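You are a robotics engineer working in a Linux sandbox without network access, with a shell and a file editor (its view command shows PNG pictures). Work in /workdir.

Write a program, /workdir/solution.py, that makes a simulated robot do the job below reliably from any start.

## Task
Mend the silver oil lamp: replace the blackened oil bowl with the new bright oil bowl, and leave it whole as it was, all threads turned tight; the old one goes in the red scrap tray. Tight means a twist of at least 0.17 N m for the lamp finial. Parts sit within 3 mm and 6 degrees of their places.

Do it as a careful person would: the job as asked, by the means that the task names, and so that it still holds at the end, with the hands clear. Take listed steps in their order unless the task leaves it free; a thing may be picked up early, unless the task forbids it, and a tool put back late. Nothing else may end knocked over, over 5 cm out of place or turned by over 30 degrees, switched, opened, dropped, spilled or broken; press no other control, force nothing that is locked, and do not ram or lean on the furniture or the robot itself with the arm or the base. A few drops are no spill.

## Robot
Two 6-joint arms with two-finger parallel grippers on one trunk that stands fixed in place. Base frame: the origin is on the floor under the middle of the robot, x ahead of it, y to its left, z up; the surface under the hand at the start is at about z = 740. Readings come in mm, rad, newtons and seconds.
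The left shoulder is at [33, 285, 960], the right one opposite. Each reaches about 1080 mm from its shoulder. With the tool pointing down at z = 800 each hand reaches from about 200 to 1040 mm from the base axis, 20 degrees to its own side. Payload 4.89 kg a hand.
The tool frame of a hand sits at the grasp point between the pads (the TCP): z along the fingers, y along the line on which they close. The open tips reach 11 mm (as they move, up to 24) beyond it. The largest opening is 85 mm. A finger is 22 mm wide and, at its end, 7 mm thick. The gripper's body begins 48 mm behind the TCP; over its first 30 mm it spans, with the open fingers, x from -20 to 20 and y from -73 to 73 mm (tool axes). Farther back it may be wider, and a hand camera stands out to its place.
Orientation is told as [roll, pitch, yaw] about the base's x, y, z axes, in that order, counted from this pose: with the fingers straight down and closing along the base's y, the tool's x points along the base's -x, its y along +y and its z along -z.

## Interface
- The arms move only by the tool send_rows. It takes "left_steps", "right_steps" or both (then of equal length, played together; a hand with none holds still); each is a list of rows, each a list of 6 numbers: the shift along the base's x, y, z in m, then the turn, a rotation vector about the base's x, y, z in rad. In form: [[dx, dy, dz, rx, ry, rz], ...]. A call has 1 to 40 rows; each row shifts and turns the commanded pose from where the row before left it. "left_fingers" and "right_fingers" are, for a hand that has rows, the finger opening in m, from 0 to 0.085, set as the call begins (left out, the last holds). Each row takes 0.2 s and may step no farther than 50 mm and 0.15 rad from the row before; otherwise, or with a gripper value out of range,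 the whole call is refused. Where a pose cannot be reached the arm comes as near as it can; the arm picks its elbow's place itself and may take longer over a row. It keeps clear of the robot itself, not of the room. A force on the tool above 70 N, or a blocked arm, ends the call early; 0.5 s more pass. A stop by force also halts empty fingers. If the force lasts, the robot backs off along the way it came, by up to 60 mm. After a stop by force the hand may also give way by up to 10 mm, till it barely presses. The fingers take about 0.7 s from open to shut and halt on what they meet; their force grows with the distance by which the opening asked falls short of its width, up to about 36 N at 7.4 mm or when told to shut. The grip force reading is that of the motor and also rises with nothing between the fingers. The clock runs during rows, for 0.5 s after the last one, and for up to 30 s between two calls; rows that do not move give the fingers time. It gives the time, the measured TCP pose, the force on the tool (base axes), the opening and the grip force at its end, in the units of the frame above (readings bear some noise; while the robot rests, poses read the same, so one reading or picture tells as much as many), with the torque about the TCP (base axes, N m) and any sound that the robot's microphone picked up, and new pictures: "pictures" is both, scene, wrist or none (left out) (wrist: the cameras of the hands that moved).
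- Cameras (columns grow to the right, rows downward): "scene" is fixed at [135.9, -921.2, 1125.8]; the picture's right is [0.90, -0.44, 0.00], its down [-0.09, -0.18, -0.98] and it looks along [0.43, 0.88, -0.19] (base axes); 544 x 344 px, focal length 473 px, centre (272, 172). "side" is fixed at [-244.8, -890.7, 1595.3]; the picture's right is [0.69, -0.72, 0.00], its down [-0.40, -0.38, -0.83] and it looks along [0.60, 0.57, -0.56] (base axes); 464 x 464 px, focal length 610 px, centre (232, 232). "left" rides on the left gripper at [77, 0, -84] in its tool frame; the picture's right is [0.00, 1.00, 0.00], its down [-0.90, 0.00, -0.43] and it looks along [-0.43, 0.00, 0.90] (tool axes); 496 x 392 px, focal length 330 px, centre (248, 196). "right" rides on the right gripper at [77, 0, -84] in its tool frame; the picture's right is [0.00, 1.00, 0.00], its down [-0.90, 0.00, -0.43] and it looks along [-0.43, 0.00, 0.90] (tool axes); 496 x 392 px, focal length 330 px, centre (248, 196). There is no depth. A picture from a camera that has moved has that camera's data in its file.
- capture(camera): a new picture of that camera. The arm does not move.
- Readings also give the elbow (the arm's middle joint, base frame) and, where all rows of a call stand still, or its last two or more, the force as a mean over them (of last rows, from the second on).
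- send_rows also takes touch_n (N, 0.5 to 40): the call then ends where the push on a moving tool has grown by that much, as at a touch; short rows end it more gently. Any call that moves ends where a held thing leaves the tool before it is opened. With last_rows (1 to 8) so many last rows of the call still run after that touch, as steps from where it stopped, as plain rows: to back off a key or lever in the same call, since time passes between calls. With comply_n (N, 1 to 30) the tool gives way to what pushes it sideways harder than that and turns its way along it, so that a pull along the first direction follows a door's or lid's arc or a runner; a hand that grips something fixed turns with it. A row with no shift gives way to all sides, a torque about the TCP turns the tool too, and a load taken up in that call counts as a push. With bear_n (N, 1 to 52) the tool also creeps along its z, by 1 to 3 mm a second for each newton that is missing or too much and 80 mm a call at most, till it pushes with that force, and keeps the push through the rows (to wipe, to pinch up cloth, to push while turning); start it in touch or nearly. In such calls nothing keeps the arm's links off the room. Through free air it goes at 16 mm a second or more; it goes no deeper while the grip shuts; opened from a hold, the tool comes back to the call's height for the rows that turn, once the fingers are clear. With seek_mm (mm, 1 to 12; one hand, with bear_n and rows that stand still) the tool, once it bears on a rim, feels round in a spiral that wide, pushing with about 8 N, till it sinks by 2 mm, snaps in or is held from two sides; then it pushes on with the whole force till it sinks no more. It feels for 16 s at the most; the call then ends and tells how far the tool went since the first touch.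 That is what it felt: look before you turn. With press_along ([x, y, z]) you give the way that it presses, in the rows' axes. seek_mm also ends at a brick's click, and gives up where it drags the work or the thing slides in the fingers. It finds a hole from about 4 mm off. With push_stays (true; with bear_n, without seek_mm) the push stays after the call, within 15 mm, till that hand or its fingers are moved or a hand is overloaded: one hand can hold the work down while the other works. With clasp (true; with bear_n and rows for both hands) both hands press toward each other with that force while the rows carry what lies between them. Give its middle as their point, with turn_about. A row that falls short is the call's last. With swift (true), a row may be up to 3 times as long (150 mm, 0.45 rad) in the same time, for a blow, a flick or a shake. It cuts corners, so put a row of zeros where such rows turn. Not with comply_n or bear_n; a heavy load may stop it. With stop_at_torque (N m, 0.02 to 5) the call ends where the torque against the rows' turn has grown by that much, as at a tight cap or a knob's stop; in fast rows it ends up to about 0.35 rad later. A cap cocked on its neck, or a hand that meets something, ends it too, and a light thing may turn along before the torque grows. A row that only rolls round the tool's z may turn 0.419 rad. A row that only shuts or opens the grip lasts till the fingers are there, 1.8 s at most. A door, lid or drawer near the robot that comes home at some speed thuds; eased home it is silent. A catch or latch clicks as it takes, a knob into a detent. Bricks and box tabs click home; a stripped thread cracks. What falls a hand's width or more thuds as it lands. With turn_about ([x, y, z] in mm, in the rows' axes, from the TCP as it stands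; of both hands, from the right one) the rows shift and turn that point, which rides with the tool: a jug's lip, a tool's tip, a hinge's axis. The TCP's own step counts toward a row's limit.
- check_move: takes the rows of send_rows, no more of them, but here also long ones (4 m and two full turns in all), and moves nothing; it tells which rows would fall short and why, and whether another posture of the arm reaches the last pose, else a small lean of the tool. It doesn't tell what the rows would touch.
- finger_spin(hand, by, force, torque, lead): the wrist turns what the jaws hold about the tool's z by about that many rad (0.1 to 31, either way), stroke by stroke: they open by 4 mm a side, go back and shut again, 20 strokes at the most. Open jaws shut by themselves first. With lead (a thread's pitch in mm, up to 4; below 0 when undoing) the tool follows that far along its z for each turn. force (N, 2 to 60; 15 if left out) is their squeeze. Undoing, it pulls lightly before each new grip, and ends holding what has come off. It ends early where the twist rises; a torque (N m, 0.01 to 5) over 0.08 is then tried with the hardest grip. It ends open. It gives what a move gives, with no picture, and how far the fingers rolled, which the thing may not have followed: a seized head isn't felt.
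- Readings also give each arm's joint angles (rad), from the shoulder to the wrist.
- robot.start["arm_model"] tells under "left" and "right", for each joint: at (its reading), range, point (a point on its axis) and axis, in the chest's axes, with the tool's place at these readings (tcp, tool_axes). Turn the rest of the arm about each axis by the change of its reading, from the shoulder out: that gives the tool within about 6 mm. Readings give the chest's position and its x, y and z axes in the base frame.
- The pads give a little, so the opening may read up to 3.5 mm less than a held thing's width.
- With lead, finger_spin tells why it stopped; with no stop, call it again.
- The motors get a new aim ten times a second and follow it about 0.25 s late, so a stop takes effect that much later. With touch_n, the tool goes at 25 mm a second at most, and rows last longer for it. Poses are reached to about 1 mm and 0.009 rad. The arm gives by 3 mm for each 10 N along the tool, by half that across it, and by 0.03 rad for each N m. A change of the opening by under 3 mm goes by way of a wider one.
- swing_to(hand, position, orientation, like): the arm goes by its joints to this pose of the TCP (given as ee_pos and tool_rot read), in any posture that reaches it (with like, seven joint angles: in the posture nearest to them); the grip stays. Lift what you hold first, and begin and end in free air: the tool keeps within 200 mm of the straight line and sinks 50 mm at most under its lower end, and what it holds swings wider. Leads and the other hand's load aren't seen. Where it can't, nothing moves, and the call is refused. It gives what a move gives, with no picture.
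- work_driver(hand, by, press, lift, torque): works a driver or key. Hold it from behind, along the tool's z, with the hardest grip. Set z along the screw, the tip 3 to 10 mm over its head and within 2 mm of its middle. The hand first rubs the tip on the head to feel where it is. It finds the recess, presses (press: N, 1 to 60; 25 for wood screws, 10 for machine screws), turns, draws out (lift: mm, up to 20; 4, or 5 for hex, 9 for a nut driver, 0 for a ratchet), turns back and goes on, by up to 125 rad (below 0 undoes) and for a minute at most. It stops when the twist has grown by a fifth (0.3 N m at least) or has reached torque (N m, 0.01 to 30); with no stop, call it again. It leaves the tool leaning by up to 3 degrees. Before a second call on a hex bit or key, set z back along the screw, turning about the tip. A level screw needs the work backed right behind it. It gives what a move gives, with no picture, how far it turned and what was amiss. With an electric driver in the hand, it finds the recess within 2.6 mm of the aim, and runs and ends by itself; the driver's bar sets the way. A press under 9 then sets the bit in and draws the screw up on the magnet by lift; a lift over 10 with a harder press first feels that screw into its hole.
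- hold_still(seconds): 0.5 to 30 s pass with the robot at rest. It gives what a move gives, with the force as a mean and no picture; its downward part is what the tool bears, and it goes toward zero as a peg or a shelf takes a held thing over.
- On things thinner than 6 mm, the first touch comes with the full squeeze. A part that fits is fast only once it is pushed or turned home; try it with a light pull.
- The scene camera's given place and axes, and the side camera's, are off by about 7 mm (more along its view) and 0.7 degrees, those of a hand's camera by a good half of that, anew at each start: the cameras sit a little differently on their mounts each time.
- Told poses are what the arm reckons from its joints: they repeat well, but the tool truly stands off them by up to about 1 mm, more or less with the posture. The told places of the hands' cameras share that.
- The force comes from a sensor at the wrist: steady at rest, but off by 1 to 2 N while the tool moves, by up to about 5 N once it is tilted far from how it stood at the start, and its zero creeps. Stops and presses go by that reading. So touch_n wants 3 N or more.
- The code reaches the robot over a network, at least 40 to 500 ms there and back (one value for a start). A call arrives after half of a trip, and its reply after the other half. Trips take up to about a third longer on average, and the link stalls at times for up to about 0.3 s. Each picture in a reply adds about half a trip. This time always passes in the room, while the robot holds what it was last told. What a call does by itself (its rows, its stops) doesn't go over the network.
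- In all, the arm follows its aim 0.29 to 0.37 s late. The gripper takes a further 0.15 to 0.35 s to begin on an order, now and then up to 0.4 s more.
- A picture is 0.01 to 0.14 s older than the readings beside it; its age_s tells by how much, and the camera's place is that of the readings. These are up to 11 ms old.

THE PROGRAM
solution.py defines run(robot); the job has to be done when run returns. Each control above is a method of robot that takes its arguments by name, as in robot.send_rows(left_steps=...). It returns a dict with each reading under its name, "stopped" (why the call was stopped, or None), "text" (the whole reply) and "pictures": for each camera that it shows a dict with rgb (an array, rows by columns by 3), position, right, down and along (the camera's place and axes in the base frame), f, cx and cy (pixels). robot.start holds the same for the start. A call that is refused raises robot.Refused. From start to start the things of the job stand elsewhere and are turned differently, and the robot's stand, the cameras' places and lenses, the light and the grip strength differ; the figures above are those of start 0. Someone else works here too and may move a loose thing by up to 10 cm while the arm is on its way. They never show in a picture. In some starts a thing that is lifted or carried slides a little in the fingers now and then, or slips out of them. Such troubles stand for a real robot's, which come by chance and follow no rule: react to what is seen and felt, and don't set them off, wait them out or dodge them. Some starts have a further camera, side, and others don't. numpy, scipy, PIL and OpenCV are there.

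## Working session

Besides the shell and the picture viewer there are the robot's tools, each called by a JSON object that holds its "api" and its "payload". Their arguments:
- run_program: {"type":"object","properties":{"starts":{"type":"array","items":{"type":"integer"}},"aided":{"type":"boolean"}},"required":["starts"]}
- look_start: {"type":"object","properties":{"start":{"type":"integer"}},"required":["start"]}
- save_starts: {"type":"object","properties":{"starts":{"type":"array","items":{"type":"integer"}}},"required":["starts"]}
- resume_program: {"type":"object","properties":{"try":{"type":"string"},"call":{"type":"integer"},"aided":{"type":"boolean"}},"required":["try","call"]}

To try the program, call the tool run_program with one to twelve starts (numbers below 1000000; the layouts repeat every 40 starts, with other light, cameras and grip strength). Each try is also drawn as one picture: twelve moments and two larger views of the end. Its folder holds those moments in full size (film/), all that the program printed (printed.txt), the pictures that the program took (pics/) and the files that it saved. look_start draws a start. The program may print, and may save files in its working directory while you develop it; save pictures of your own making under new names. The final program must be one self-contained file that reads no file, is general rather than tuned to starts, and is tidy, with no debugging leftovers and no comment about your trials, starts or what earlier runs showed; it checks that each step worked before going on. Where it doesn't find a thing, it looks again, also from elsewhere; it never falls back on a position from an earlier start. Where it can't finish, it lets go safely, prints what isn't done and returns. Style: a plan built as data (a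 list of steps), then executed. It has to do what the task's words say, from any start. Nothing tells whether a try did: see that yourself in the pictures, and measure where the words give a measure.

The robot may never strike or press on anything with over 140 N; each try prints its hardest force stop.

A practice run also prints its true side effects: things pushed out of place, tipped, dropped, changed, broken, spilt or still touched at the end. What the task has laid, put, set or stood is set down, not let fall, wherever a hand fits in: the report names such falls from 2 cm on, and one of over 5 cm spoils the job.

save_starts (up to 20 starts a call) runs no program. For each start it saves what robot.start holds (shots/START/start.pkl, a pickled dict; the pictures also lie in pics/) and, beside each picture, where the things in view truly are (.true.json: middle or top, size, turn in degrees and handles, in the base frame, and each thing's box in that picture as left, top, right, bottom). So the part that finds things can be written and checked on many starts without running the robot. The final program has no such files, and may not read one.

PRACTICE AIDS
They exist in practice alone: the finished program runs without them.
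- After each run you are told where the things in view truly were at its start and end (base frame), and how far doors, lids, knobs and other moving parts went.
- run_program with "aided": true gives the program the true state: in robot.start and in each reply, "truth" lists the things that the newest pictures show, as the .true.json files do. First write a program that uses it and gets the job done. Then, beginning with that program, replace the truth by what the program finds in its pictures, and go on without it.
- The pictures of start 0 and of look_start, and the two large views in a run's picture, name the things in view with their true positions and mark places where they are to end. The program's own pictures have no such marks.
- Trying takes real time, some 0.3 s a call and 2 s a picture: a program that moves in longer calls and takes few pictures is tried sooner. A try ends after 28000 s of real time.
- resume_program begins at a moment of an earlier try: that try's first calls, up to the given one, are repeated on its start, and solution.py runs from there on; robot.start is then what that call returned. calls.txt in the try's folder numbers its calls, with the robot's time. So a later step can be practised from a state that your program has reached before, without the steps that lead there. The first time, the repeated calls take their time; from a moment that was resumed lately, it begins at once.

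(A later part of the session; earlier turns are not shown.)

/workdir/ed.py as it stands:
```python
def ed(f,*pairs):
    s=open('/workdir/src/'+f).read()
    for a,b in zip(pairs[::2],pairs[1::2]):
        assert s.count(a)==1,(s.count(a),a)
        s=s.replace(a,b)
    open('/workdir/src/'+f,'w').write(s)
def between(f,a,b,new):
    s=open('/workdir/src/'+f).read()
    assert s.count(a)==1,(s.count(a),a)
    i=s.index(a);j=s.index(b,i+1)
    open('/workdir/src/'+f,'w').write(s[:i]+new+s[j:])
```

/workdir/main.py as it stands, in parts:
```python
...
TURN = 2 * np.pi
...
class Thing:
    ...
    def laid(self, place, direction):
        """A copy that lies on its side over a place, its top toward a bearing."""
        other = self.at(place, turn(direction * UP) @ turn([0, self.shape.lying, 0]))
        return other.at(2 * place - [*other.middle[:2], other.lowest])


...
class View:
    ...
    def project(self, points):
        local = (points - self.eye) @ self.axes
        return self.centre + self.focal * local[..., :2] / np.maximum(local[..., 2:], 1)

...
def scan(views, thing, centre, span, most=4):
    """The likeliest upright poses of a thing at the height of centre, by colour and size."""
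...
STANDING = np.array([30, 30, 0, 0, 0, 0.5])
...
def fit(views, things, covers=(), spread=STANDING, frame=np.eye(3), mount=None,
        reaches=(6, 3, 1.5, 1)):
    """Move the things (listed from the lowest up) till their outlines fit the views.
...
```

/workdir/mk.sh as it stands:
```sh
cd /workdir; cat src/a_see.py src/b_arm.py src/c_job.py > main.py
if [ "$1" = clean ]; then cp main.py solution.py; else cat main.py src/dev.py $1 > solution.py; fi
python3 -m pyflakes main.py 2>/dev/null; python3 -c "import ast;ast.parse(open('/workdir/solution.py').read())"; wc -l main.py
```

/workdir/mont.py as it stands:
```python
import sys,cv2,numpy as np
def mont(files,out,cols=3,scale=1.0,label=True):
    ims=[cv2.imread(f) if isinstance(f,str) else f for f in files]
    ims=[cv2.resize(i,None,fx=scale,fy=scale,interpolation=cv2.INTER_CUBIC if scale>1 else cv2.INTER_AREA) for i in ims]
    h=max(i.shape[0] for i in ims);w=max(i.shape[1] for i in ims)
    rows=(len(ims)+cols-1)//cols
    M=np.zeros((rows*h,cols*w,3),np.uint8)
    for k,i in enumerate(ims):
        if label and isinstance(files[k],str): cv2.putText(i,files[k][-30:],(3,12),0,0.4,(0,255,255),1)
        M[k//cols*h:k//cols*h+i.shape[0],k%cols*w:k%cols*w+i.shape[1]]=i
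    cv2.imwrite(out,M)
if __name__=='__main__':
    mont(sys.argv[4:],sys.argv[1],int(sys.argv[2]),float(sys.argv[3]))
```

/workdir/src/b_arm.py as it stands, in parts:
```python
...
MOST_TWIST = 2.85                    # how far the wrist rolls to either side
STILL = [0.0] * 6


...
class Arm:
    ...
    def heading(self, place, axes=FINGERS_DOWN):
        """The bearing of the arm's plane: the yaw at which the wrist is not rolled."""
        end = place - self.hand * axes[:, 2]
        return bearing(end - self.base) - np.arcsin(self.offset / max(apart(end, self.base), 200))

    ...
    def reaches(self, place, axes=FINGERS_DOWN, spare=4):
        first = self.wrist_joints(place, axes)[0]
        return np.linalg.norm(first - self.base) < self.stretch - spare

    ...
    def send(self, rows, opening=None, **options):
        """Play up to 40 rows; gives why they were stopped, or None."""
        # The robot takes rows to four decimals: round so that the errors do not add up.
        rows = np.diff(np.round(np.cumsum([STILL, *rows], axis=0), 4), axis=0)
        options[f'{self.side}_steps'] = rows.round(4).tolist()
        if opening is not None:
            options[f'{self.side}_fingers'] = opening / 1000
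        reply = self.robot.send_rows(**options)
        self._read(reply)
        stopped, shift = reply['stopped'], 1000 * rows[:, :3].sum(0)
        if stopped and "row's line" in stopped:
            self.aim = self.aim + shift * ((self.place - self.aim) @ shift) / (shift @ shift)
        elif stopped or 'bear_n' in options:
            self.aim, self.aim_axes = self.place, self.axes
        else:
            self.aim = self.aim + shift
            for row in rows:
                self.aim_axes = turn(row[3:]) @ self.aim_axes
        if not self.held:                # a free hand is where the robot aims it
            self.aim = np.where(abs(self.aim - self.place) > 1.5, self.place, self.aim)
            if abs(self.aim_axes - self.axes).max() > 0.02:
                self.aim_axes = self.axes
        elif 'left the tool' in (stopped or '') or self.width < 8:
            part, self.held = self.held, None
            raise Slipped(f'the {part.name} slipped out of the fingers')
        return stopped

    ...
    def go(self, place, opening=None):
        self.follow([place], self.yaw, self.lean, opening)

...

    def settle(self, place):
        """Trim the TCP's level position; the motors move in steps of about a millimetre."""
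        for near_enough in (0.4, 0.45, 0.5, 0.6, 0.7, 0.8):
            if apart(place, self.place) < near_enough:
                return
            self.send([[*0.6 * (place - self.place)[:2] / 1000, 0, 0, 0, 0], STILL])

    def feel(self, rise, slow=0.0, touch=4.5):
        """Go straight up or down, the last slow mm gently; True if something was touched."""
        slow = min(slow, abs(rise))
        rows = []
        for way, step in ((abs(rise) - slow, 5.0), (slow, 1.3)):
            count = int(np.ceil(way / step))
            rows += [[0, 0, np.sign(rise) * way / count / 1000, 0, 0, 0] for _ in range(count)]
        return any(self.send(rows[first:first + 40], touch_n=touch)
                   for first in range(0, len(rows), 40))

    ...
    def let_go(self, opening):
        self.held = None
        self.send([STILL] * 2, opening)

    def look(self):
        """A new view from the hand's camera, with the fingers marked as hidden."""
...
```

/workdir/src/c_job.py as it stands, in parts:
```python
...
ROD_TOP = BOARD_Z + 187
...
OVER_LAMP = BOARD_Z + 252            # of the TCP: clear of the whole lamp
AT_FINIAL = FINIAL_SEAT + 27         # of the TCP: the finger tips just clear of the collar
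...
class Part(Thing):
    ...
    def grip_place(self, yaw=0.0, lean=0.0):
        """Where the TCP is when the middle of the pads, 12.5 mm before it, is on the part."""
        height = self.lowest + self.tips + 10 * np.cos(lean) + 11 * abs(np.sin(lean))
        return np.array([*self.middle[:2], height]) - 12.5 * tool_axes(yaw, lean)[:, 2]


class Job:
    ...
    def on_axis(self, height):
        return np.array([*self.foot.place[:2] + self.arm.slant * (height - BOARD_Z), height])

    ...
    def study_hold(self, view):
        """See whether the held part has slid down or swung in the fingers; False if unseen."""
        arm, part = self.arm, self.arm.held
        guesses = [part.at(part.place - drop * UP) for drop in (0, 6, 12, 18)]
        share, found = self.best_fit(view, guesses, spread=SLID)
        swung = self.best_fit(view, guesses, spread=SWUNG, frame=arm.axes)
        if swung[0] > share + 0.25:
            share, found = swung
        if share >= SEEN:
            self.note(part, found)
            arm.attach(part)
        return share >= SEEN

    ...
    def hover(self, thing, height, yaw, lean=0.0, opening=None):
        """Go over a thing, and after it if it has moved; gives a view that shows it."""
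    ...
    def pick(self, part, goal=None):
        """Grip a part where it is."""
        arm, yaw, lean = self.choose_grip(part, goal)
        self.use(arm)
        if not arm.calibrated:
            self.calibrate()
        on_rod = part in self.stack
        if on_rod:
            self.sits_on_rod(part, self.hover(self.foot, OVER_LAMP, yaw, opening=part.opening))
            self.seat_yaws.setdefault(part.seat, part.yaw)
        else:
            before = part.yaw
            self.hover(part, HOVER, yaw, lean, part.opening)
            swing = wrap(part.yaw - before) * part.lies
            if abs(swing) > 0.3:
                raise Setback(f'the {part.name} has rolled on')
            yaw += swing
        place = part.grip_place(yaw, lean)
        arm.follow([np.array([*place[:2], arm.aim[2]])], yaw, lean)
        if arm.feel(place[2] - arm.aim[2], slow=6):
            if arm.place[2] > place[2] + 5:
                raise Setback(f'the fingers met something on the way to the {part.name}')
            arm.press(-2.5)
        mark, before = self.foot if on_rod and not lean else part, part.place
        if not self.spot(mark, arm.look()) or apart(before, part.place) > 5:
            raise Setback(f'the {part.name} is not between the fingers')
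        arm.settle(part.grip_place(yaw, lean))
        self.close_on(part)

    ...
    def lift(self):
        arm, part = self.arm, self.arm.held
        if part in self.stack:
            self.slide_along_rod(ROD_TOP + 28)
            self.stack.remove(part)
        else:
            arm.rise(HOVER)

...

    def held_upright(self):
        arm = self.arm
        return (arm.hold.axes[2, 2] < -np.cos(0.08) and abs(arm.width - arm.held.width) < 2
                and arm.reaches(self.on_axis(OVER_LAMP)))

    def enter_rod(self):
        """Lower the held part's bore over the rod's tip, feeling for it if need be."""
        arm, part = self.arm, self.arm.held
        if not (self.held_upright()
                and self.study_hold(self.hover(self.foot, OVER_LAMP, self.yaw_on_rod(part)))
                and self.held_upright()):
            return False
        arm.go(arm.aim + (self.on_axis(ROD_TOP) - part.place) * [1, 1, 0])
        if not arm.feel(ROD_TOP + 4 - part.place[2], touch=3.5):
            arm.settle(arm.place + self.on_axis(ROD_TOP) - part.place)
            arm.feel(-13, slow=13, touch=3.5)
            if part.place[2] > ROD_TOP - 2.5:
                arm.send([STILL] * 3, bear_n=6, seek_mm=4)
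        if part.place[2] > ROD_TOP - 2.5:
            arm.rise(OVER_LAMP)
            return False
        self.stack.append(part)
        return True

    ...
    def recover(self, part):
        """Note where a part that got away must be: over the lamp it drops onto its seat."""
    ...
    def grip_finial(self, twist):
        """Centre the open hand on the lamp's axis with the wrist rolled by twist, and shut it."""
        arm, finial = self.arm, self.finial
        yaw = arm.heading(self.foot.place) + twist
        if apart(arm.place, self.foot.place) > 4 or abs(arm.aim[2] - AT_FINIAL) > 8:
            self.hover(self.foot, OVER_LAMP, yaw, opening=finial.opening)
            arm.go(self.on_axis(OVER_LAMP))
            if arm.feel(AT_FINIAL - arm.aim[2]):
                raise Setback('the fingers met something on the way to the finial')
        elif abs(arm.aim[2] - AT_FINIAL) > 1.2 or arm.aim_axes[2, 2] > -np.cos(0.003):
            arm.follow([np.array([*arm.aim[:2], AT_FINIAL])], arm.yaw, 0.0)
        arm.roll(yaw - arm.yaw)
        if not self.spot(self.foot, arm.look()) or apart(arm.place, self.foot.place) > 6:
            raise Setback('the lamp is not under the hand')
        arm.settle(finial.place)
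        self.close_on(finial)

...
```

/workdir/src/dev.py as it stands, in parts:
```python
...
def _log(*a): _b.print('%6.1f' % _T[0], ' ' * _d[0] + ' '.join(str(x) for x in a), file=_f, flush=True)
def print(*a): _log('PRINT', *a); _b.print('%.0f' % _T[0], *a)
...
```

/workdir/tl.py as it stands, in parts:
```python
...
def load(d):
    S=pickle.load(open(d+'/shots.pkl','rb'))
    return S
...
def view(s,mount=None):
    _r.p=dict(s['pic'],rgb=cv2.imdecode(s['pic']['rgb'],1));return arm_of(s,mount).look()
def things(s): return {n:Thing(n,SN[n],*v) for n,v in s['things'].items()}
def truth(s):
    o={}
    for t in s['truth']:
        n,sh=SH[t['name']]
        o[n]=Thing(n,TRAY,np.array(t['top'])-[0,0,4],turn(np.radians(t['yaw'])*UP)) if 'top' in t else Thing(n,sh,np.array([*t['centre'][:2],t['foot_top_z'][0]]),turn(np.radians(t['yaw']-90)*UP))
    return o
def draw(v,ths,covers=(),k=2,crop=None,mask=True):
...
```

```bash
cd /workdir && python3 - <<'EOF'
from ed import *
ed('b_arm.py','''        elif stopped or 'bear_n' in options:
            self.aim, self.aim_axes = self.place, self.axes
''','''        elif stopped:
            self.aim, self.aim_axes = self.place, self.axes
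        elif 'bear_n' in options:
            self.aim = self.place - GIVE * self.force
''','''STILL = [0.0] * 6
''','''GIVE = np.array([0.15, 0.15, 0.3])   # how far an upright hand gives way to each newton
STILL = [0.0] * 6
''')
between('b_arm.py','    def settle(','    def feel(','''    def settle(self, place):
        """Trim the TCP's place; the motors move in steps of about a millimetre."""
        for near_enough in (0.4, 0.45, 0.5, 0.6, 0.7, 0.8):
            if np.linalg.norm((place - self.place) * [1, 1, 0.3]) < near_enough:
                return
            self.send([[*0.6 * (place - self.place) / 1000, 0, 0, 0], STILL])

''')
ed('c_job.py','''        arm.settle(part.grip_place(yaw, lean))
''','''        arm.settle(np.array([*part.grip_place(yaw, lean)[:2], arm.place[2]]))
''','''        arm.settle(finial.place)
''','''        arm.settle(np.array([*finial.place[:2], AT_FINIAL]))
''','''            arm.settle(arm.place + self.on_axis(ROD_TOP) - part.place)
''','''            arm.settle(arm.place + self.on_axis(ROD_TOP + 4) - part.place)
''','''                arm.send([STILL] * 3, bear_n=6, seek_mm=4)
''','''                arm.send([STILL] * 3, bear_n=6, seek_mm=4)
                arm.go(arm.place)
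''','for drop in (0, 6, 12, 18)','for drop in (-6, 0, 6, 12)')
between('c_job.py','    def held_upright(','    def enter_rod(','''    def held_fit_for_rod(self):
        """Whether the held part is upright, held by its body, and not sunk between the fingers."""
        arm = self.arm
        return (arm.hold.axes[2, 2] < -np.cos(0.08) and abs(arm.width - arm.held.width) < 2
                and arm.hold.place[2] > 18.5 and arm.reaches(self.on_axis(OVER_LAMP)))

''')
s=open('src/c_job.py').read().replace('held_upright','held_fit_for_rod');open('src/c_job.py','w').write(s)
EOF
cat > src/drop1.py <<'EOF'

_rng = np.random.default_rng(int(_tm.time() * 1000) % 100000)
def drop_over_rod(job, name):
    part = getattr(job, name)
    if job.arm.held is not part: job.pick(part)
    arm = job.arm
    if part in job.stack: job.stack.remove(part)
    else:
        job.lift(); job.hover(job.foot, OVER_LAMP, arm.heading(job.foot.place) + 2.8); arm.go(arm.aim + (job.on_axis(ROD_TOP) - part.place) * [1, 1, 0])
    h = _rng.uniform(3, 25); off = np.array([*_rng.normal(0, 0.6, 2), 0])
    arm.go(arm.aim + job.on_axis(ROD_TOP + h) - part.place + off)
    _log('DROP', h, part.place - job.on_axis(ROD_TOP))
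    arm.let_go(part.width + 3); arm.look()
    job.recover(part)
PLAN = PLAN[:3] + [('drop', drop_over_rod, 'finial'), PLAN[3]] * 3
EOF
sh mk.sh src/drop1.py
```

```text
1244 main.py
```

{"api": "run_program", "payload": {"starts": [16,17,18,19,20,22], "aided": true}}

```text
start 16: the program ran to its end; ended at 341 s after 182 calls; force stops 0; side effects: none; picture: runs/015_start16/film.png
truly, at the start (base frame, mm): lamp foot middle [396.0, -9.0, 846.0], turned -74.0 degrees; lamp stem middle [396.0, -9.0, 825.0], turned -74.0 degrees; bright oil bowl middle [578.0, -31.0, 769.0], turned -171.0 degrees; fluted lamp collar middle [396.0, -9.0, 914.0], turned -74.0 degrees; lamp finial middle [396.0, -9.0, 949.0], turned -74.0 degrees; blackened oil bowl middle [396.0, -9.0, 883.0], turned -74.0 degrees; scrap tray top [423.0, -178.0, 756.0], turned 103.0 degrees; red scrap tray middle [423.0, -178.0, 764.0], turned 103.0 degrees; blue work t-shirt middle [649.0, 340.0, 790.0], its own corners (two of the hem, then the upper outer ends) [[606.0, 241.0, 746.0], [625.0, 274.0, 745.0], [689.0, 244.0, 774.0], [674.0, 244.0, 748.0]], the middle of its top edge [670.0, 399.0, 822.0], 13% lying open; lamp leaflet middle [771.0, -163.0, 873.0], turned -81.0 degrees; blue work board middle [465.0, -100.0, 746.0], turned -90.0 degrees
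truly, at the end (base frame, mm): lamp foot middle [396.0, -10.0, 846.0], turned -74.0 degrees; lamp stem middle [396.0, -10.0, 825.0], turned -74.0 degrees; bright oil bowl middle [578.0, -31.0, 769.0], turned -171.0 degrees; fluted lamp collar middle [395.0, -10.0, 914.0], turned -70.0 degrees; lamp finial middle [445.0, 29.0, 764.0], turned 130.0 degrees; blackened oil bowl middle [396.0, -10.0, 883.0], turned -74.0 degrees; scrap tray top [423.0, -178.0, 756.0], turned 103.0 degrees
233 Setback: the fingers did not close on the finial.
242 Setback: the finial is not as it was last seen.
282 Setback: the fingers met something on the way to the finial.
289 Setback: the fingers met something on the way to the finial.
296 Setback: the fingers met something on the way to the finial.
303 Setback: the fingers met something on the way to the finial.
310 Setback: the fingers met something on the way to the finial.
316 Setback: the fingers met something on the way to the finial.
323 Setback: the fingers met something on the way to the finial.
330 Setback: the fingers met something on the way to the finial.
330 Stopped: the fingers met something on the way to the finial.
330 Not done: stand the finial on the board; drop; stand the finial on the board.

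start 17: the program ran to its end; ended at 316 s after 176 calls; force stops 0; side effects: none; picture: runs/015_start17/film.png
truly, at the start (base frame, mm): lamp foot middle [348.0, -45.0, 846.0], turned -115.0 degrees; lamp stem middle [348.0, -45.0, 825.0], turned -115.0 degrees; bright oil bowl middle [477.0, 130.0, 769.0], turned -173.0 degrees; fluted lamp collar middle [348.0, -45.0, 914.0], turned -115.0 degrees; lamp finial middle [348.0, -45.0, 949.0], turned -115.0 degrees; blackened oil bowl middle [348.0, -45.0, 883.0], turned -115.0 degrees; scrap tray top [405.0, -210.0, 756.0], turned -90.0 degrees; folded blue t-shirt middle [646.0, -536.0, 769.0], turned -89.0 degrees; red scrap tray middle [405.0, -210.0, 764.0], turned -90.0 degrees
truly, at the end (base frame, mm): lamp foot middle [346.0, -46.0, 846.0], turned -115.0 degrees; lamp stem middle [346.0, -46.0, 825.0], turned -115.0 degrees; bright oil bowl middle [477.0, 130.0, 769.0], turned -173.0 degrees; fluted lamp collar middle [346.0, -46.0, 914.0], turned -115.0 degrees; lamp finial middle [501.0, -43.0, 773.0], turned -32.0 degrees; blackened oil bowl middle [346.0, -46.0, 883.0], turned -115.0 degrees; scrap tray top [405.0, -210.0, 756.0], turned -90.0 degrees; blue work board middle [415.0, -50.0, 746.0], turned -90.0 degrees; red scrap tray middle [405.0, -210.0, 764.0], turned -90.0 degrees; lamp leaflet middle [744.0, -16.0, 873.0], turned -85.0 degrees
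316 The lamp is mended and the blackened bowl is in the scrap tray.

start 18: the program ran to its end; ended at 338 s after 167 calls; force stops 0; side effects: none; picture: runs/015_start18/film.png
truly, at the start (base frame, mm): lamp foot middle [470.0, -65.0, 846.0], turned -84.0 degrees; lamp stem middle [470.0, -65.0, 825.0], turned -84.0 degrees; bright oil bowl middle [453.0, 113.0, 769.0], turned -46.0 degrees; fluted lamp collar middle [470.0, -65.0, 914.0], turned -84.0 degrees; lamp finial middle [470.0, -65.0, 949.0], turned -84.0 degrees; blackened oil bowl middle [470.0, -65.0, 883.0], turned -84.0 degrees; scrap tray top [405.0, -210.0, 756.0], turned -90.0 degrees; lamp leaflet middle [706.0, 28.0, 873.0], turned -93.0 degrees; red scrap tray middle [405.0, -210.0, 764.0], turned -90.0 degrees
truly, at the end (base frame, mm): lamp foot middle [468.0, -66.0, 846.0], turned -84.0 degrees; lamp stem middle [468.0, -66.0, 825.0], turned -84.0 degrees; bright oil bowl middle [453.0, 113.0, 769.0], turned -46.0 degrees; fluted lamp collar middle [468.0, -66.0, 914.0], turned -84.0 degrees; lamp finial middle [322.0, -26.0, 773.0], turned 1.0 degrees; blackened oil bowl middle [468.0, -66.0, 883.0], turned -84.0 degrees; scrap tray top [405.0, -210.0, 756.0], turned -90.0 degrees; blue work board middle [415.0, -50.0, 746.0], turned -90.0 degrees; red scrap tray middle [405.0, -210.0, 764.0], turned -90.0 degrees; lamp leaflet middle [706.0, 28.0, 873.0], turned -93.0 degrees
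337 The lamp is mended and the blackened bowl is in the scrap tray.

start 19: the program ran to its end; ended at 419 s after 186 calls; force stops 0; side effects: none; picture: runs/015_start19/film.png
truly, at the start (base frame, mm): lamp foot middle [425.0, -51.0, 846.0], turned -95.0 degrees; lamp stem middle [425.0, -51.0, 825.0], turned -95.0 degrees; bright oil bowl middle [589.0, -24.0, 769.0], turned 115.0 degrees; fluted lamp collar middle [425.0, -51.0, 914.0], turned -95.0 degrees; lamp finial middle [425.0, -51.0, 949.0], turned -95.0 degrees; blackened oil bowl middle [425.0, -51.0, 883.0], turned -95.0 degrees; scrap tray top [455.0, -210.0, 756.0], turned -90.0 degrees; red scrap tray middle [455.0, -210.0, 764.0], turned -90.0 degrees; blue work board middle [465.0, -50.0, 746.0], turned -90.0 degrees
truly, at the end (base frame, mm): lamp foot middle [426.0, -51.0, 846.0], turned -94.0 degrees; lamp stem middle [426.0, -51.0, 825.0], turned -94.0 degrees; bright oil bowl middle [589.0, -24.0, 769.0], turned 116.0 degrees; fluted lamp collar middle [426.0, -52.0, 914.0], turned -94.0 degrees; lamp finial middle [297.0, -76.0, 755.0], turned 147.0 degrees; blackened oil bowl middle [426.0, -51.0, 883.0], turned -94.0 degrees; scrap tray top [455.0, -210.0, 756.0], turned -90.0 degrees
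185 Setback: the fingers did not close on the finial.
212 Setback: the finial does not show from close by.
225 Setback: the finial is not between the fingers.
254 Setback: the finial does not show from close by.
282 Setback: the finial does not show from close by.
313 Setback: the finial is not between the fingers.
342 Setback: the finial does not show from close by.
355 Setback: the finial is not between the fingers.
384 Setback: the finial does not show from close by.
412 Setback: the finial does not show from close by.
412 Stopped: the finial does not show from close by.
412 Not done: stand the finial on the board; drop; stand the finial on the board; drop; stand the finial on the board.

start 20: the program ran to its end; ended at 413 s after 177 calls; force stops 0; side effects: none; picture: runs/015_start20/film.png
truly, at the start (base frame, mm): lamp foot middle [336.0, -4.0, 846.0], turned -122.0 degrees; lamp stem middle [336.0, -4.0, 825.0], turned -122.0 degrees; bright oil bowl middle [522.0, 86.0, 769.0], turned -164.0 degrees; fluted lamp collar middle [336.0, -4.0, 914.0], turned -122.0 degrees; lamp finial middle [336.0, -4.0, 949.0], turned -122.0 degrees; blackened oil bowl middle [336.0, -4.0, 883.0], turned -122.0 degrees; scrap tray top [405.0, -210.0, 756.0], turned -90.0 degrees; red scrap tray middle [405.0, -210.0, 764.0], turned -90.0 degrees; lamp leaflet middle [762.0, -83.0, 873.0], turned -73.0 degrees; blue work t-shirt middle [599.0, 390.0, 790.0], its own corners (two of the hem, then the upper outer ends) [[556.0, 291.0, 746.0], [575.0, 324.0, 745.0], [639.0, 294.0, 774.0], [624.0, 294.0, 748.0]], the middle of its top edge [620.0, 449.0, 822.0], 13% lying open
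truly, at the end (base frame, mm): lamp foot middle [336.0, -4.0, 846.0], turned -122.0 degrees; lamp stem middle [336.0, -4.0, 825.0], turned -122.0 degrees; bright oil bowl middle [522.0, 86.0, 769.0], turned -164.0 degrees; fluted lamp collar middle [337.0, -3.0, 914.0], turned -121.0 degrees; lamp finial middle [199.0, 67.0, 56.0], turned -159.0 degrees; blackened oil bowl middle [336.0, -4.0, 883.0], turned -121.0 degrees; scrap tray top [405.0, -210.0, 756.0], turned -90.0 degrees; folded blue t-shirt middle [645.0, -536.0, 769.0], turned -90.0 degrees
185 Setback: the fingers did not close on the finial.
235 Setback: the finial is not as it was last seen.
277 Setback: the finial does not show from close by.
296 Setback: the finial is not as it was last seen.
315 Setback: the finial is not as it was last seen.
326 Setback: the finial is not as it was last seen.
345 Setback: the finial is not as it was last seen.
364 Setback: the finial is not as it was last seen.
395 Setback: the fingers met something on the way to the finial.
404 Setback: the fingers met something on the way to the finial.
404 Stopped: the fingers met something on the way to the finial.
404 Not done: stand the finial on the board; drop; stand the finial on the board; drop; stand the finial on the board.

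start 22: the program ran to its end; ended at 334 s after 172 calls; force stops 0; side effects: none; picture: runs/015_start22/film.png
truly, at the start (base frame, mm): lamp foot middle [509.0, -61.0, 846.0], turned -82.0 degrees; lamp stem middle [509.0, -61.0, 825.0], turned -82.0 degrees; bright oil bowl middle [461.0, 87.0, 769.0], turned 21.0 degrees; fluted lamp collar middle [509.0, -61.0, 914.0], turned -82.0 degrees; lamp finial middle [509.0, -61.0, 949.0], turned -82.0 degrees; blackened oil bowl middle [509.0, -61.0, 883.0], turned -82.0 degrees; scrap tray top [455.0, -210.0, 756.0], turned -90.0 degrees; lamp leaflet middle [783.0, 13.0, 873.0], turned -82.0 degrees; blue work board middle [465.0, -50.0, 746.0], turned -90.0 degrees; red scrap tray middle [455.0, -210.0, 764.0], turned -90.0 degrees; blue work t-shirt middle [649.0, 390.0, 790.0], its own corners (two of the hem, then the upper outer ends) [[606.0, 291.0, 746.0], [625.0, 324.0, 745.0], [689.0, 294.0, 774.0], [674.0, 294.0, 748.0]], the middle of its top edge [670.0, 449.0, 822.0], 13% lying open
truly, at the end (base frame, mm): lamp foot middle [509.0, -62.0, 846.0], turned -83.0 degrees; lamp stem middle [509.0, -62.0, 825.0], turned -83.0 degrees; bright oil bowl middle [461.0, 87.0, 769.0], turned 21.0 degrees; fluted lamp collar middle [509.0, -62.0, 914.0], turned -83.0 degrees; lamp finial middle [368.0, -28.0, 773.0], turned -32.0 degrees; blackened oil bowl middle [509.0, -62.0, 883.0], turned -83.0 degrees; scrap tray top [455.0, -210.0, 756.0], turned -90.0 degrees; blue work board middle [465.0, -50.0, 746.0], turned -90.0 degrees; red scrap tray middle [455.0, -210.0, 764.0], turned -90.0 degrees; lamp leaflet middle [783.0, 13.0, 873.0], turned -82.0 degrees
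333 The lamp is mended and the blackened bowl is in the scrap tray.
```

```bash
cd /workdir && for s in 16 17 18 19 20 22; do grep -A2 DROP runs/015_start$s/log.txt | grep -E "DROP|PIC" | sed 's/foot [^;]*;//; s/new [^;]*;//; s/old [^;]*;//; s/tray [^;]*;//; s/col [^;]*;//' | awk '{$1="";printf "%s ", $0}' | cut -c1-330; echo; done; awk '$1>232 && $1<290' runs/015_start16/log.txt | sed 's/foot [^;]*;//; s/new [^;]*;//; s/old [^;]*;//; s/tray [^;]*;//; s/col [^;]*;//' | cut -c1-150; python3 - <<'EOF'
from tl import *
ims=[]
for st,idx in ((16,None),(19,None),(20,None)):
    S=load(f'runs/015_start{st}')
    k=[i for i,s in enumerate(S) if 'seek_fallen' in s['where']][0]
    for i in range(k,k+4):
        v=view(S[i]);B=things(S[i+1]) if i+1<len(S) else things(S[i])
        ims.append(draw(v,[B['finial']],k=1,mask=False))
cv2.imwrite('v/drop1.png',np.vstack([np.hstack(ims[i:i+4]) for i in (0,4,8)]))
EOF
```

```text
 DROP 4.715887738421149 [-1. -0.1 4.6]  #80 PIC 12 fin 397,-9,934 y34 t0;  DROP 22.29895712434483 [ 0.3 0.9 22.7]  #118 PIC 22 fin 445,29,746 y130 t89; 

 DROP 23.31962497782177 [-0.4 0.1 23.8]  #84 PIC 12 fin 348,-45,934 y-2 t0;  DROP 8.471308794475114 [ 0.9 -0.2 9. ]  #121 PIC 22 fin 347,-45,934 y157 t0;  DROP 4.646769604910569 [-0.1 -0.7 4.4]  #156 PIC 33 fin 347,-46,934 y-40 t0; 

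 DROP 11.871054499615562 [-0.2 0.3 11.2]  #74 PIC 12 fin 470,-65,934 y30 t0;  DROP 6.558846272248093 [ 0.9 -1.1 7. ]  #114 PIC 22 fin 470,-65,934 y-167 t0;  DROP 12.425169327775896 [-0.2 -0.3 12.5]  #147 PIC 32 fin 469,-66,934 y-12 t0; 

 DROP 16.323924651794375 [-1.2 0.4 16.2]  #78 PIC 12 fin 418,-49,928 y29 t25; 

 DROP 19.647316668366997 [-0.9 -0. 19.6]  #76 PIC 12 fin 198,68,42 y-156 t91; 

 DROP 15.053375080449886 [-0.5 -1.2 14.3]  #75 PIC 12 fin 510,-61,934 y14 t0;  DROP 11.49934112314654 [-0. -0.9 11.4]  #110 PIC 22 fin 510,-61,934 y156 t0;  DROP 3.3620577124151656 [-0.5 0.4 4. ]  #151 PIC 32 fin 509,-62,934 y-43 t0; 

 232.7     #129 r 9 [-51.4   1.7 187.9] -0.63 fingers=0.085 -> [ 344.7   -7.9 1191.9] j7 0.70 F [-0.2  0.2  0.4] Tz 0.02 w 85.3
 232.7     #130 PIC 26    fin 445,29,746 y130 t89;  
 232.7     <best_fit (0.43, finial [561.7 238.3 752. ] y14.8 t0.0)
 232.7     <best_fit (0.46, finial [574.9 240.6 766.6] y-71.3 t100.8)
 232.7 PRINT Setback: the fingers did not close on the finial.
 232.7 >carry finial to_board
 232.7  >pick finial [561.7 238.3 752. ] y14.8 t0.0 None
 237.4   #131 r 17 [ 219.9  216.9 -334.9] 1.66 fingers=0.0386 -> [564.4 209.4 856.9] j7 -0.99 F [0.4 0.4 0.6] Tz 0.04 w 38.8
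 237.4   #132 PIC 27    fin 445,29,746 y130 t89;  
 237.4   <best_fit (0.15, finial [560.9 238.6 752. ] y14.8 t0.0)
 237.4   <best_fit (0.22, finial [515.4 269.9 752. ] y14.8 t0.0)
 237.4   <best_fit (0.31, finial [513.  284.1 766.6] y5.3 t100.8)
 237.4   >search finial [561.7 238.3 752. ] y14.8 t0.0
 242.2    #133 r 16 [-97.7  30.5 327.6] -1.66 fingers=0.085 -> [ 466.2  239.8 1184.4] j7 0.86 F [0.5 0.  0.2] Tz 0.01 w 85.3
 242.2    #134 PIC 28    fin 445,29,746 y130 t89;  
 242.2    <best_fit (0.38, finial [527.  247.5 752. ] y14.8 t0.0)
 242.2    <best_fit (0.60, finial [462.9  42.3 766.6] y-46.6 t100.8)
 242.2 PRINT Setback: the finial is not as it was last seen.
 242.2 >carry finial to_board
 242.2  >pick finial [462.9  42.3 766.6] y-46.6 t100.8 None
 242.2   >withdraw right
 249.2    #135 r 26 [ -26.5 -859.6  -32.6] -0.80 -> [ 440.1 -620.4 1151.4] j7 -0.00 F [0.1 0.1 0.4] Tz 0.01 w 85.3
 249.2   >calibrate
 254.9    #136 l 25 [ -44.3 -629.2  -88. ] -2.76 fingers=0.06 -> [ 395.4   -9.6 1063.6] j7 -1.29 F [-0.1  0.2  0.4] Tz 0.0 w 60.5
 254.9    #137 PIC 29    fin 445,29,746 y130 t89;  
 254.9    <best_fit (0.96, lamp [402.3  -6.5 752. ] y90.0 t0.0)
 254.9    calib (lamp [401.3  -5.3 752. ] y90.0 t0.0, blackened bowl [401.5  -6.7 866. ] y142.7 t0.0) (0.92, 0.81) [ 0.   0.3 -2.7  0.1 -2.8 -1.4]
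 257.8    #138 l 9 [0. 0. 0.] 3.11 -> [ 395.3   -9.4 1063.6] j7 1.81 F [-0.9  0.1  1.1] Tz 0.02 w 60.5
 259.3    #139 l 4 [5.6 3.8 0. ] 0.00 -> [ 401.    -6.  1063.6] j7 1.80 F [-0.9  1.   1. ] Tz 0.0 w 60.5
 259.3    #140 PIC 30    fin 445,29,746 y130 t89;  
 259.3    <best_fit (0.90, lamp [390.9 -13.6 752. ] y90.0 t0.0)
 259.3    calib (lamp [396.2  -9.5 752. ] y90.0 t0.0, blackened bowl [396.8  -9.9 866. ] y142.4 t0.0) (0.96, 0.85) [-3.   1.9 -0.4 -8.6 -3.7  0. ]
 261.4    #141 l 5 [0. 0. 0.] -1.52 -> [ 401.3   -5.6 1063.6] j7 0.28 F [-0.1  0.1  0.8] Tz -0.01 w 60.5
 263.0    #142 l 4 [-5.1 -4.2  0. ] 0.00 -> [ 395.7   -9.6 1063.5] j7 0.29 F [-0.3  0.6  0.3] Tz 0.01 w 60.5
 269.1    #143 l 27 [   0.     0.  -131.5] 0.00 touch_n=4.5 -> [395.9  -9.9 932.3] j7 0.29 F [0.1 0.2 0.7] Tz 0.01 w 60.5
 269.1    #144 PIC 31    fin 445,29,746 y130 t89;  
 269.1    <best_fit (1.00, lamp [395.3  -9.1 752. ] y90.0 t0.0)
 269.1    calib (lamp [396.   -9.5 752. ] y90.0 t0.0, blackened bowl [396.1  -9.8 866. ] y142.4 t0.0) (0.97, 0.71) [-3.4  2.5  4.3 -2.2 -2.7  1.2]
 272.1    #145 l 9 [0. 0. 0.] -3.14 -> [395.9  -9.9 932.5] j7 -2.85 F [-0.5  0.3  1.4] Tz 0.01 w 60.5
 273.7    #146 l 4 [-0.2  0.   0. ] 0.00 -> [395.9  -9.8 932.5] j7 -2.85 F [-0.4  0.1  1.2] Tz 0.01 w 60.5
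 273.7    #147 PIC 32    fin 445,29,746 y130 t89;  
 273.7    <best_fit (0.99, lamp [396.1  -9.1 752. ] y90.0 t0.0)
 273.7    calib (lamp [396.   -9.3 752. ] y90.0 t0.0, blackened bowl [395.9  -9.5 866. ] y142.3 t0.0) (0.96, 0.78) [-2.9  2.   4.3 -3.5 -4.3  2.5]
 273.7   MOUNT [-2.9  2.   4.3 -3.5 -4.3  2.5] lamp [396.   -9.3 752. ] y90.0 t0.0 blackened bowl [395.9  -9.5 866. ] y142.3 t0.0 collar [396.   -9.3 
 277.3   #148 l 12 [ 56.2  41.7 -75.5] 1.13 fingers=0.0386 -> [452.5  31.8 856.8] j7 -1.85 F [-0.7  0.2  1. ] Tz 0.01 w 38.4
 277.3   #149 PIC 33    fin 445,29,746 y130 t89;  
 277.3   <best_fit (0.54, finial [460.1  41.3 766.6] y-51.8 t100.8)
 277.3   <best_fit (0.54, finial [460.   41.2 766.6] y-51.7 t100.8)
 277.3   <best_fit (0.54, finial [460.1  41.3 766.6] y-51.8 t100.8)
 280.0   #150 l 4 [-3.7 -0.1  0. ] -0.09 -> [448.6  31.5 857.2] j7 -1.93 F [-0.7  0.4  0.7] Tz 0.0 w 38.4
 281.9   #151 l 20 [  0.    0.  -80.5] 0.00 touch_n=4.5 -> [448.9  31.7 834.3] j7 -1.93 F [-0.4  0.9  0.2] Tz -0.01 w 38.4 stopped in row 7 (left hand
 281.9 PRINT Setback: the fingers met something on the way to the finial.
 281.9 >carry finial to_board
 281.9  >pick finial [460.   41.2 766.6] y-51.7 t100.8 None
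 284.3   #152 l 8 [ 0.   0.  22.7] 0.00 fingers=0.0386 -> [448.5  31.6 857.9] j7 -1.93 F [-0.6  0.1  0.3] Tz 0.01 w 38.4
 284.3   #153 PIC 34    fin 445,29,746 y130 t89;  
 284.3   <best_fit (0.66, finial [460.3  41.  766.6] y-52.9 t100.8)
 284.3   <best_fit (0.66, finial [460.3  41.  766.6] y-52.9 t100.8)
 284.3   <best_fit (0.65, finial [460.3  41.  766.6] y-52.9 t100.8)
 286.8   #154 l 4 [0.1 0.  0. ] -0.02 -> [448.6  31.6 858.1] j7 -1.95 F [-0.7  0.2  1.3] Tz 0.02 w 38.4
 288.7   #155 l 20 [  0.    0.  -80.5] 0.00 touch_n=4.5 -> [448.7  31.9 834.5] j7 -1.95 F [-0.6 -0.2  0.6] Tz 0.0 w 38.4 stopped in row 7 (left hand):
 288.7 PRINT Setback: the fingers met something on the way to the finial.
 288.7 >carry finial to_board
 288.7  >pick finial [460.3  41.  766.6] y-52.9 t100.8 None
```

View /workdir/v/drop1.png

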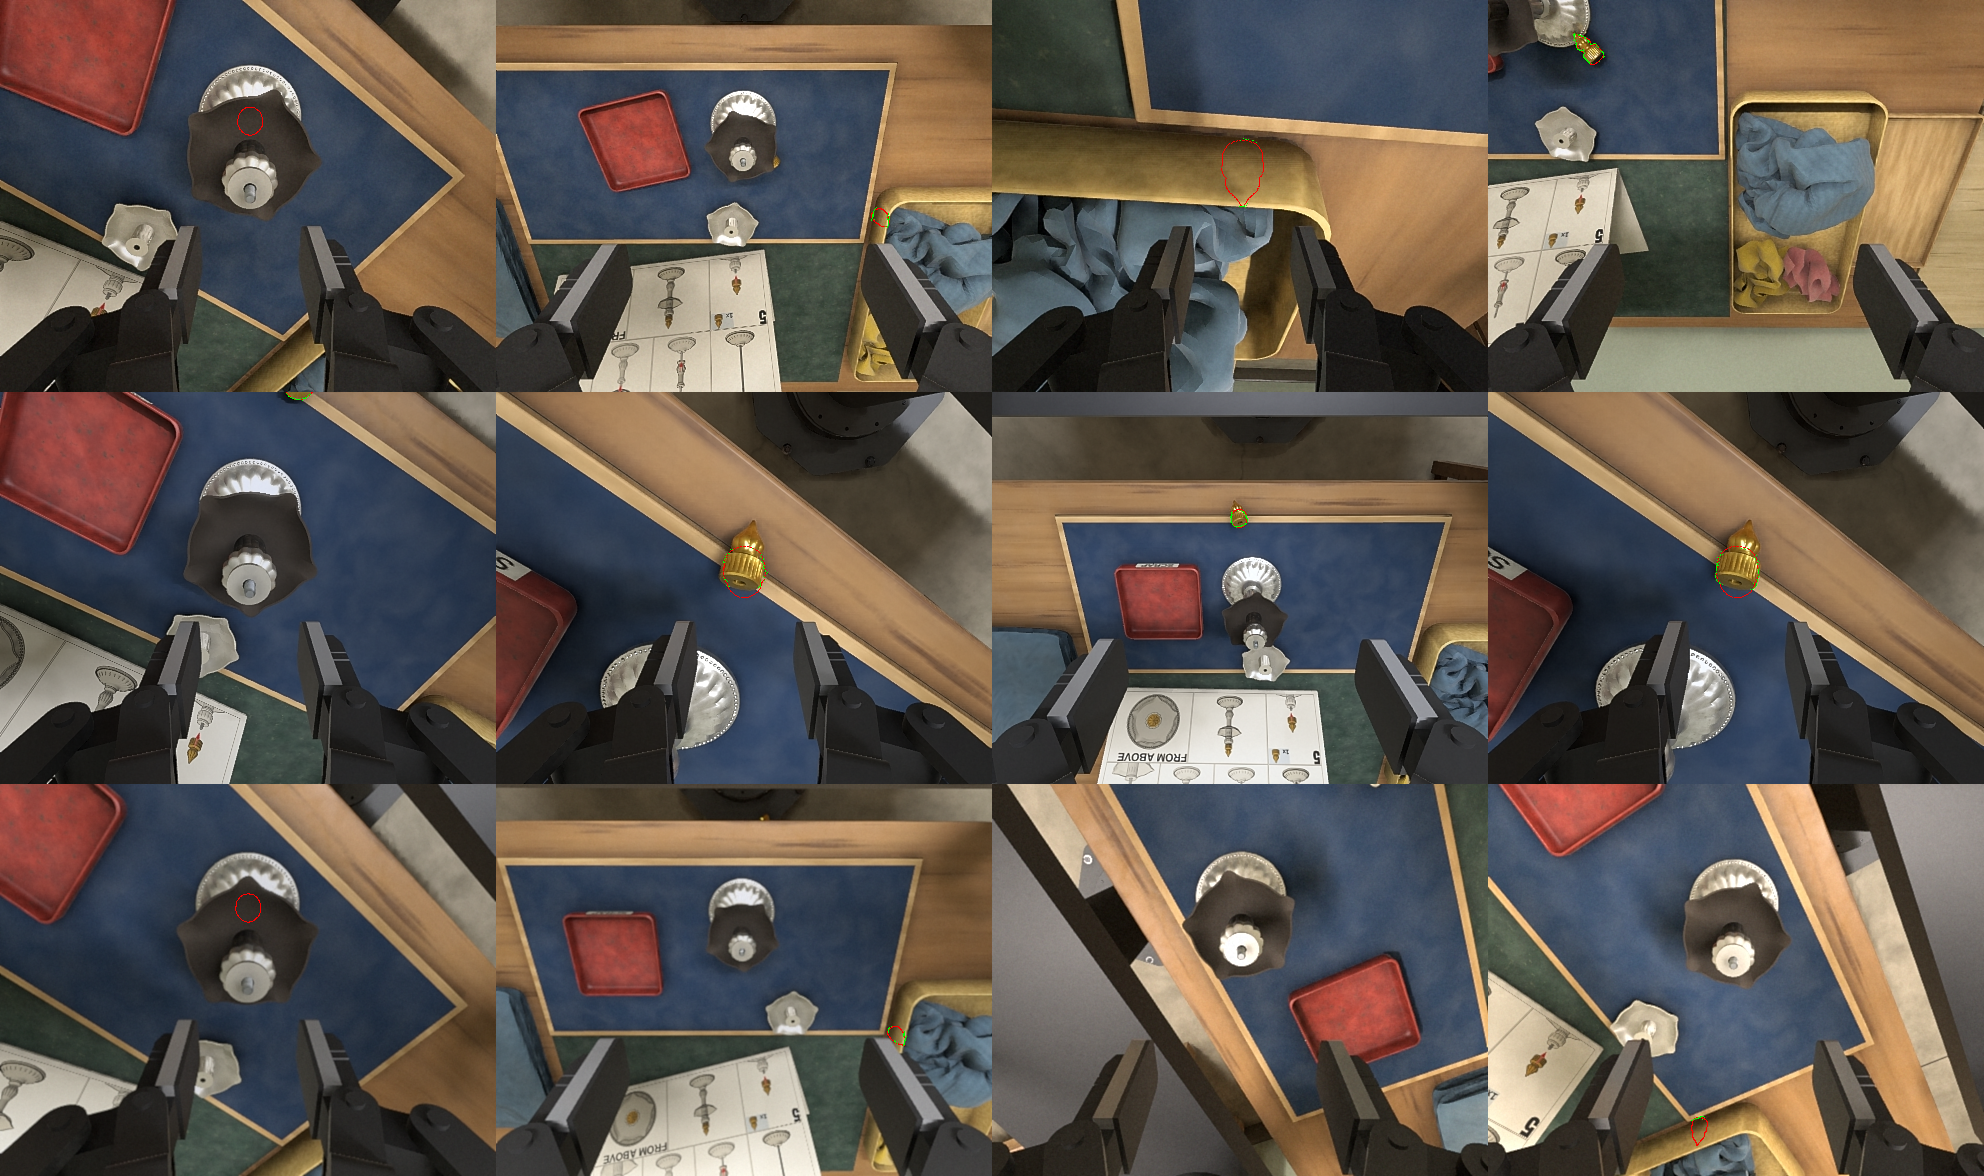

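```bash
cd /workdir && cat > t_lie.py <<'EOF'
from tl import *
for d,name in (('015_start16','finial'),('015_start19','finial'),('012_start0','finial')):
    S=load('runs/'+d)
    ks=[i for i,s in enumerate(S) if any(t['name']=='lamp finial' and t.get('tilt',0)>60 for t in s['truth'])]
    n=0
    for i in ks:
        s=S[i];v=view(s);T=truth(s);B=things(s)
        c=np.array([t['centre'] for t in s['truth'] if t['name']=='lamp finial'][0])
        p=v.project(c)
        if not(0<p[0]<496 and 0<p[1]<392) or np.linalg.norm(c-v.eye)>260: continue
        g=scan([v],B['finial'],np.array([*c[:2],752.]),40,1)
        if not g: continue
        cov=[B['blackened bowl']];out=[]
        for sp in (STANDING,np.array([30,30,6,.2,.2,.5])):
            r=max((fit([v],[g[0].laid(g[0].place,a)],cov,spread=sp) for a in np.arange(12)*TURN/12),key=lambda r:r[1][0])
            t=r[0][0];out+=['%.2f'%r[1][0],t.place+21*t.axes[:,2]-c,'t%.0f'%np.degrees(np.arccos(t.axes[2,2])),'|']
        print(d,i,'dist %.0f'%np.linalg.norm(c-v.eye),'stand %.2f'%fit([v],g,cov)[1][0],*out,[t['tilt'] for t in s['truth'] if t['name']=='lamp finial'])
        n+=1
        if n>3: break
EOF
python3 t_lie.py
```

```text
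015_start16 32 dist 258 stand 0.36 0.70 [-0.1  1.  -2.3] t101 | 0.89 [-0.   0.3 -0.5] t91 | [89]
015_start16 33 dist 192 stand 0.36 0.61 [-0.8 -0.1 -2.3] t101 | 0.40 [  1.4  -3.1 -11. ] t113 | [89]
015_start16 34 dist 191 stand 0.36 0.62 [-0.4 -0.  -2.3] t101 | 0.56 [-2.3 -1.9 -9.5] t94 | [89]
015_start16 35 dist 192 stand 0.33 0.67 [-1.  -0.3 -1.3] t101 | 0.56 [-1.5 -1.3 -6.2] t93 | [89]
015_start19 16 dist 201 stand 0.36 0.48 [ 0.7 -0.2  7.7] t101 | 0.56 [ 1.3  1.  -3.1] t100 | [134]
015_start19 18 dist 200 stand 0.33 0.52 [ 0.9 -0.4  7.7] t101 | 0.55 [13.1 13.  -8. ] t136 | [134]
015_start19 20 dist 201 stand 0.34 0.50 [ 1.1 -0.2  7.7] t101 | 0.54 [14.5 11.8 -6.8] t135 | [134]
015_start19 22 dist 201 stand 0.39 0.50 [ 0.8 -0.5  7.7] t101 | 0.59 [ 3.2  2.2 -7. ] t103 | [134]
012_start0 14 dist 207 stand 0.31 0.92 [-0.7  0.4  0.7] t101 | 0.53 [-11.6  -6.2 -15.2] t148 | [101]
012_start0 16 dist 207 stand 0.31 0.96 [-0.6  0.4  0.7] t101 | 0.54 [-10.8  -7.7 -12.6] t137 | [101]
012_start0 18 dist 207 stand 0.31 0.93 [-0.5  0.7  0.7] t101 | 0.59 [-11.6  -5.7 -14.9] t148 | [101]
012_start0 20 dist 207 stand 0.33 0.86 [-0.6  0.7  0.7] t101 | 0.53 [-10.5  -7.8 -13.9] t137 | [101]
```

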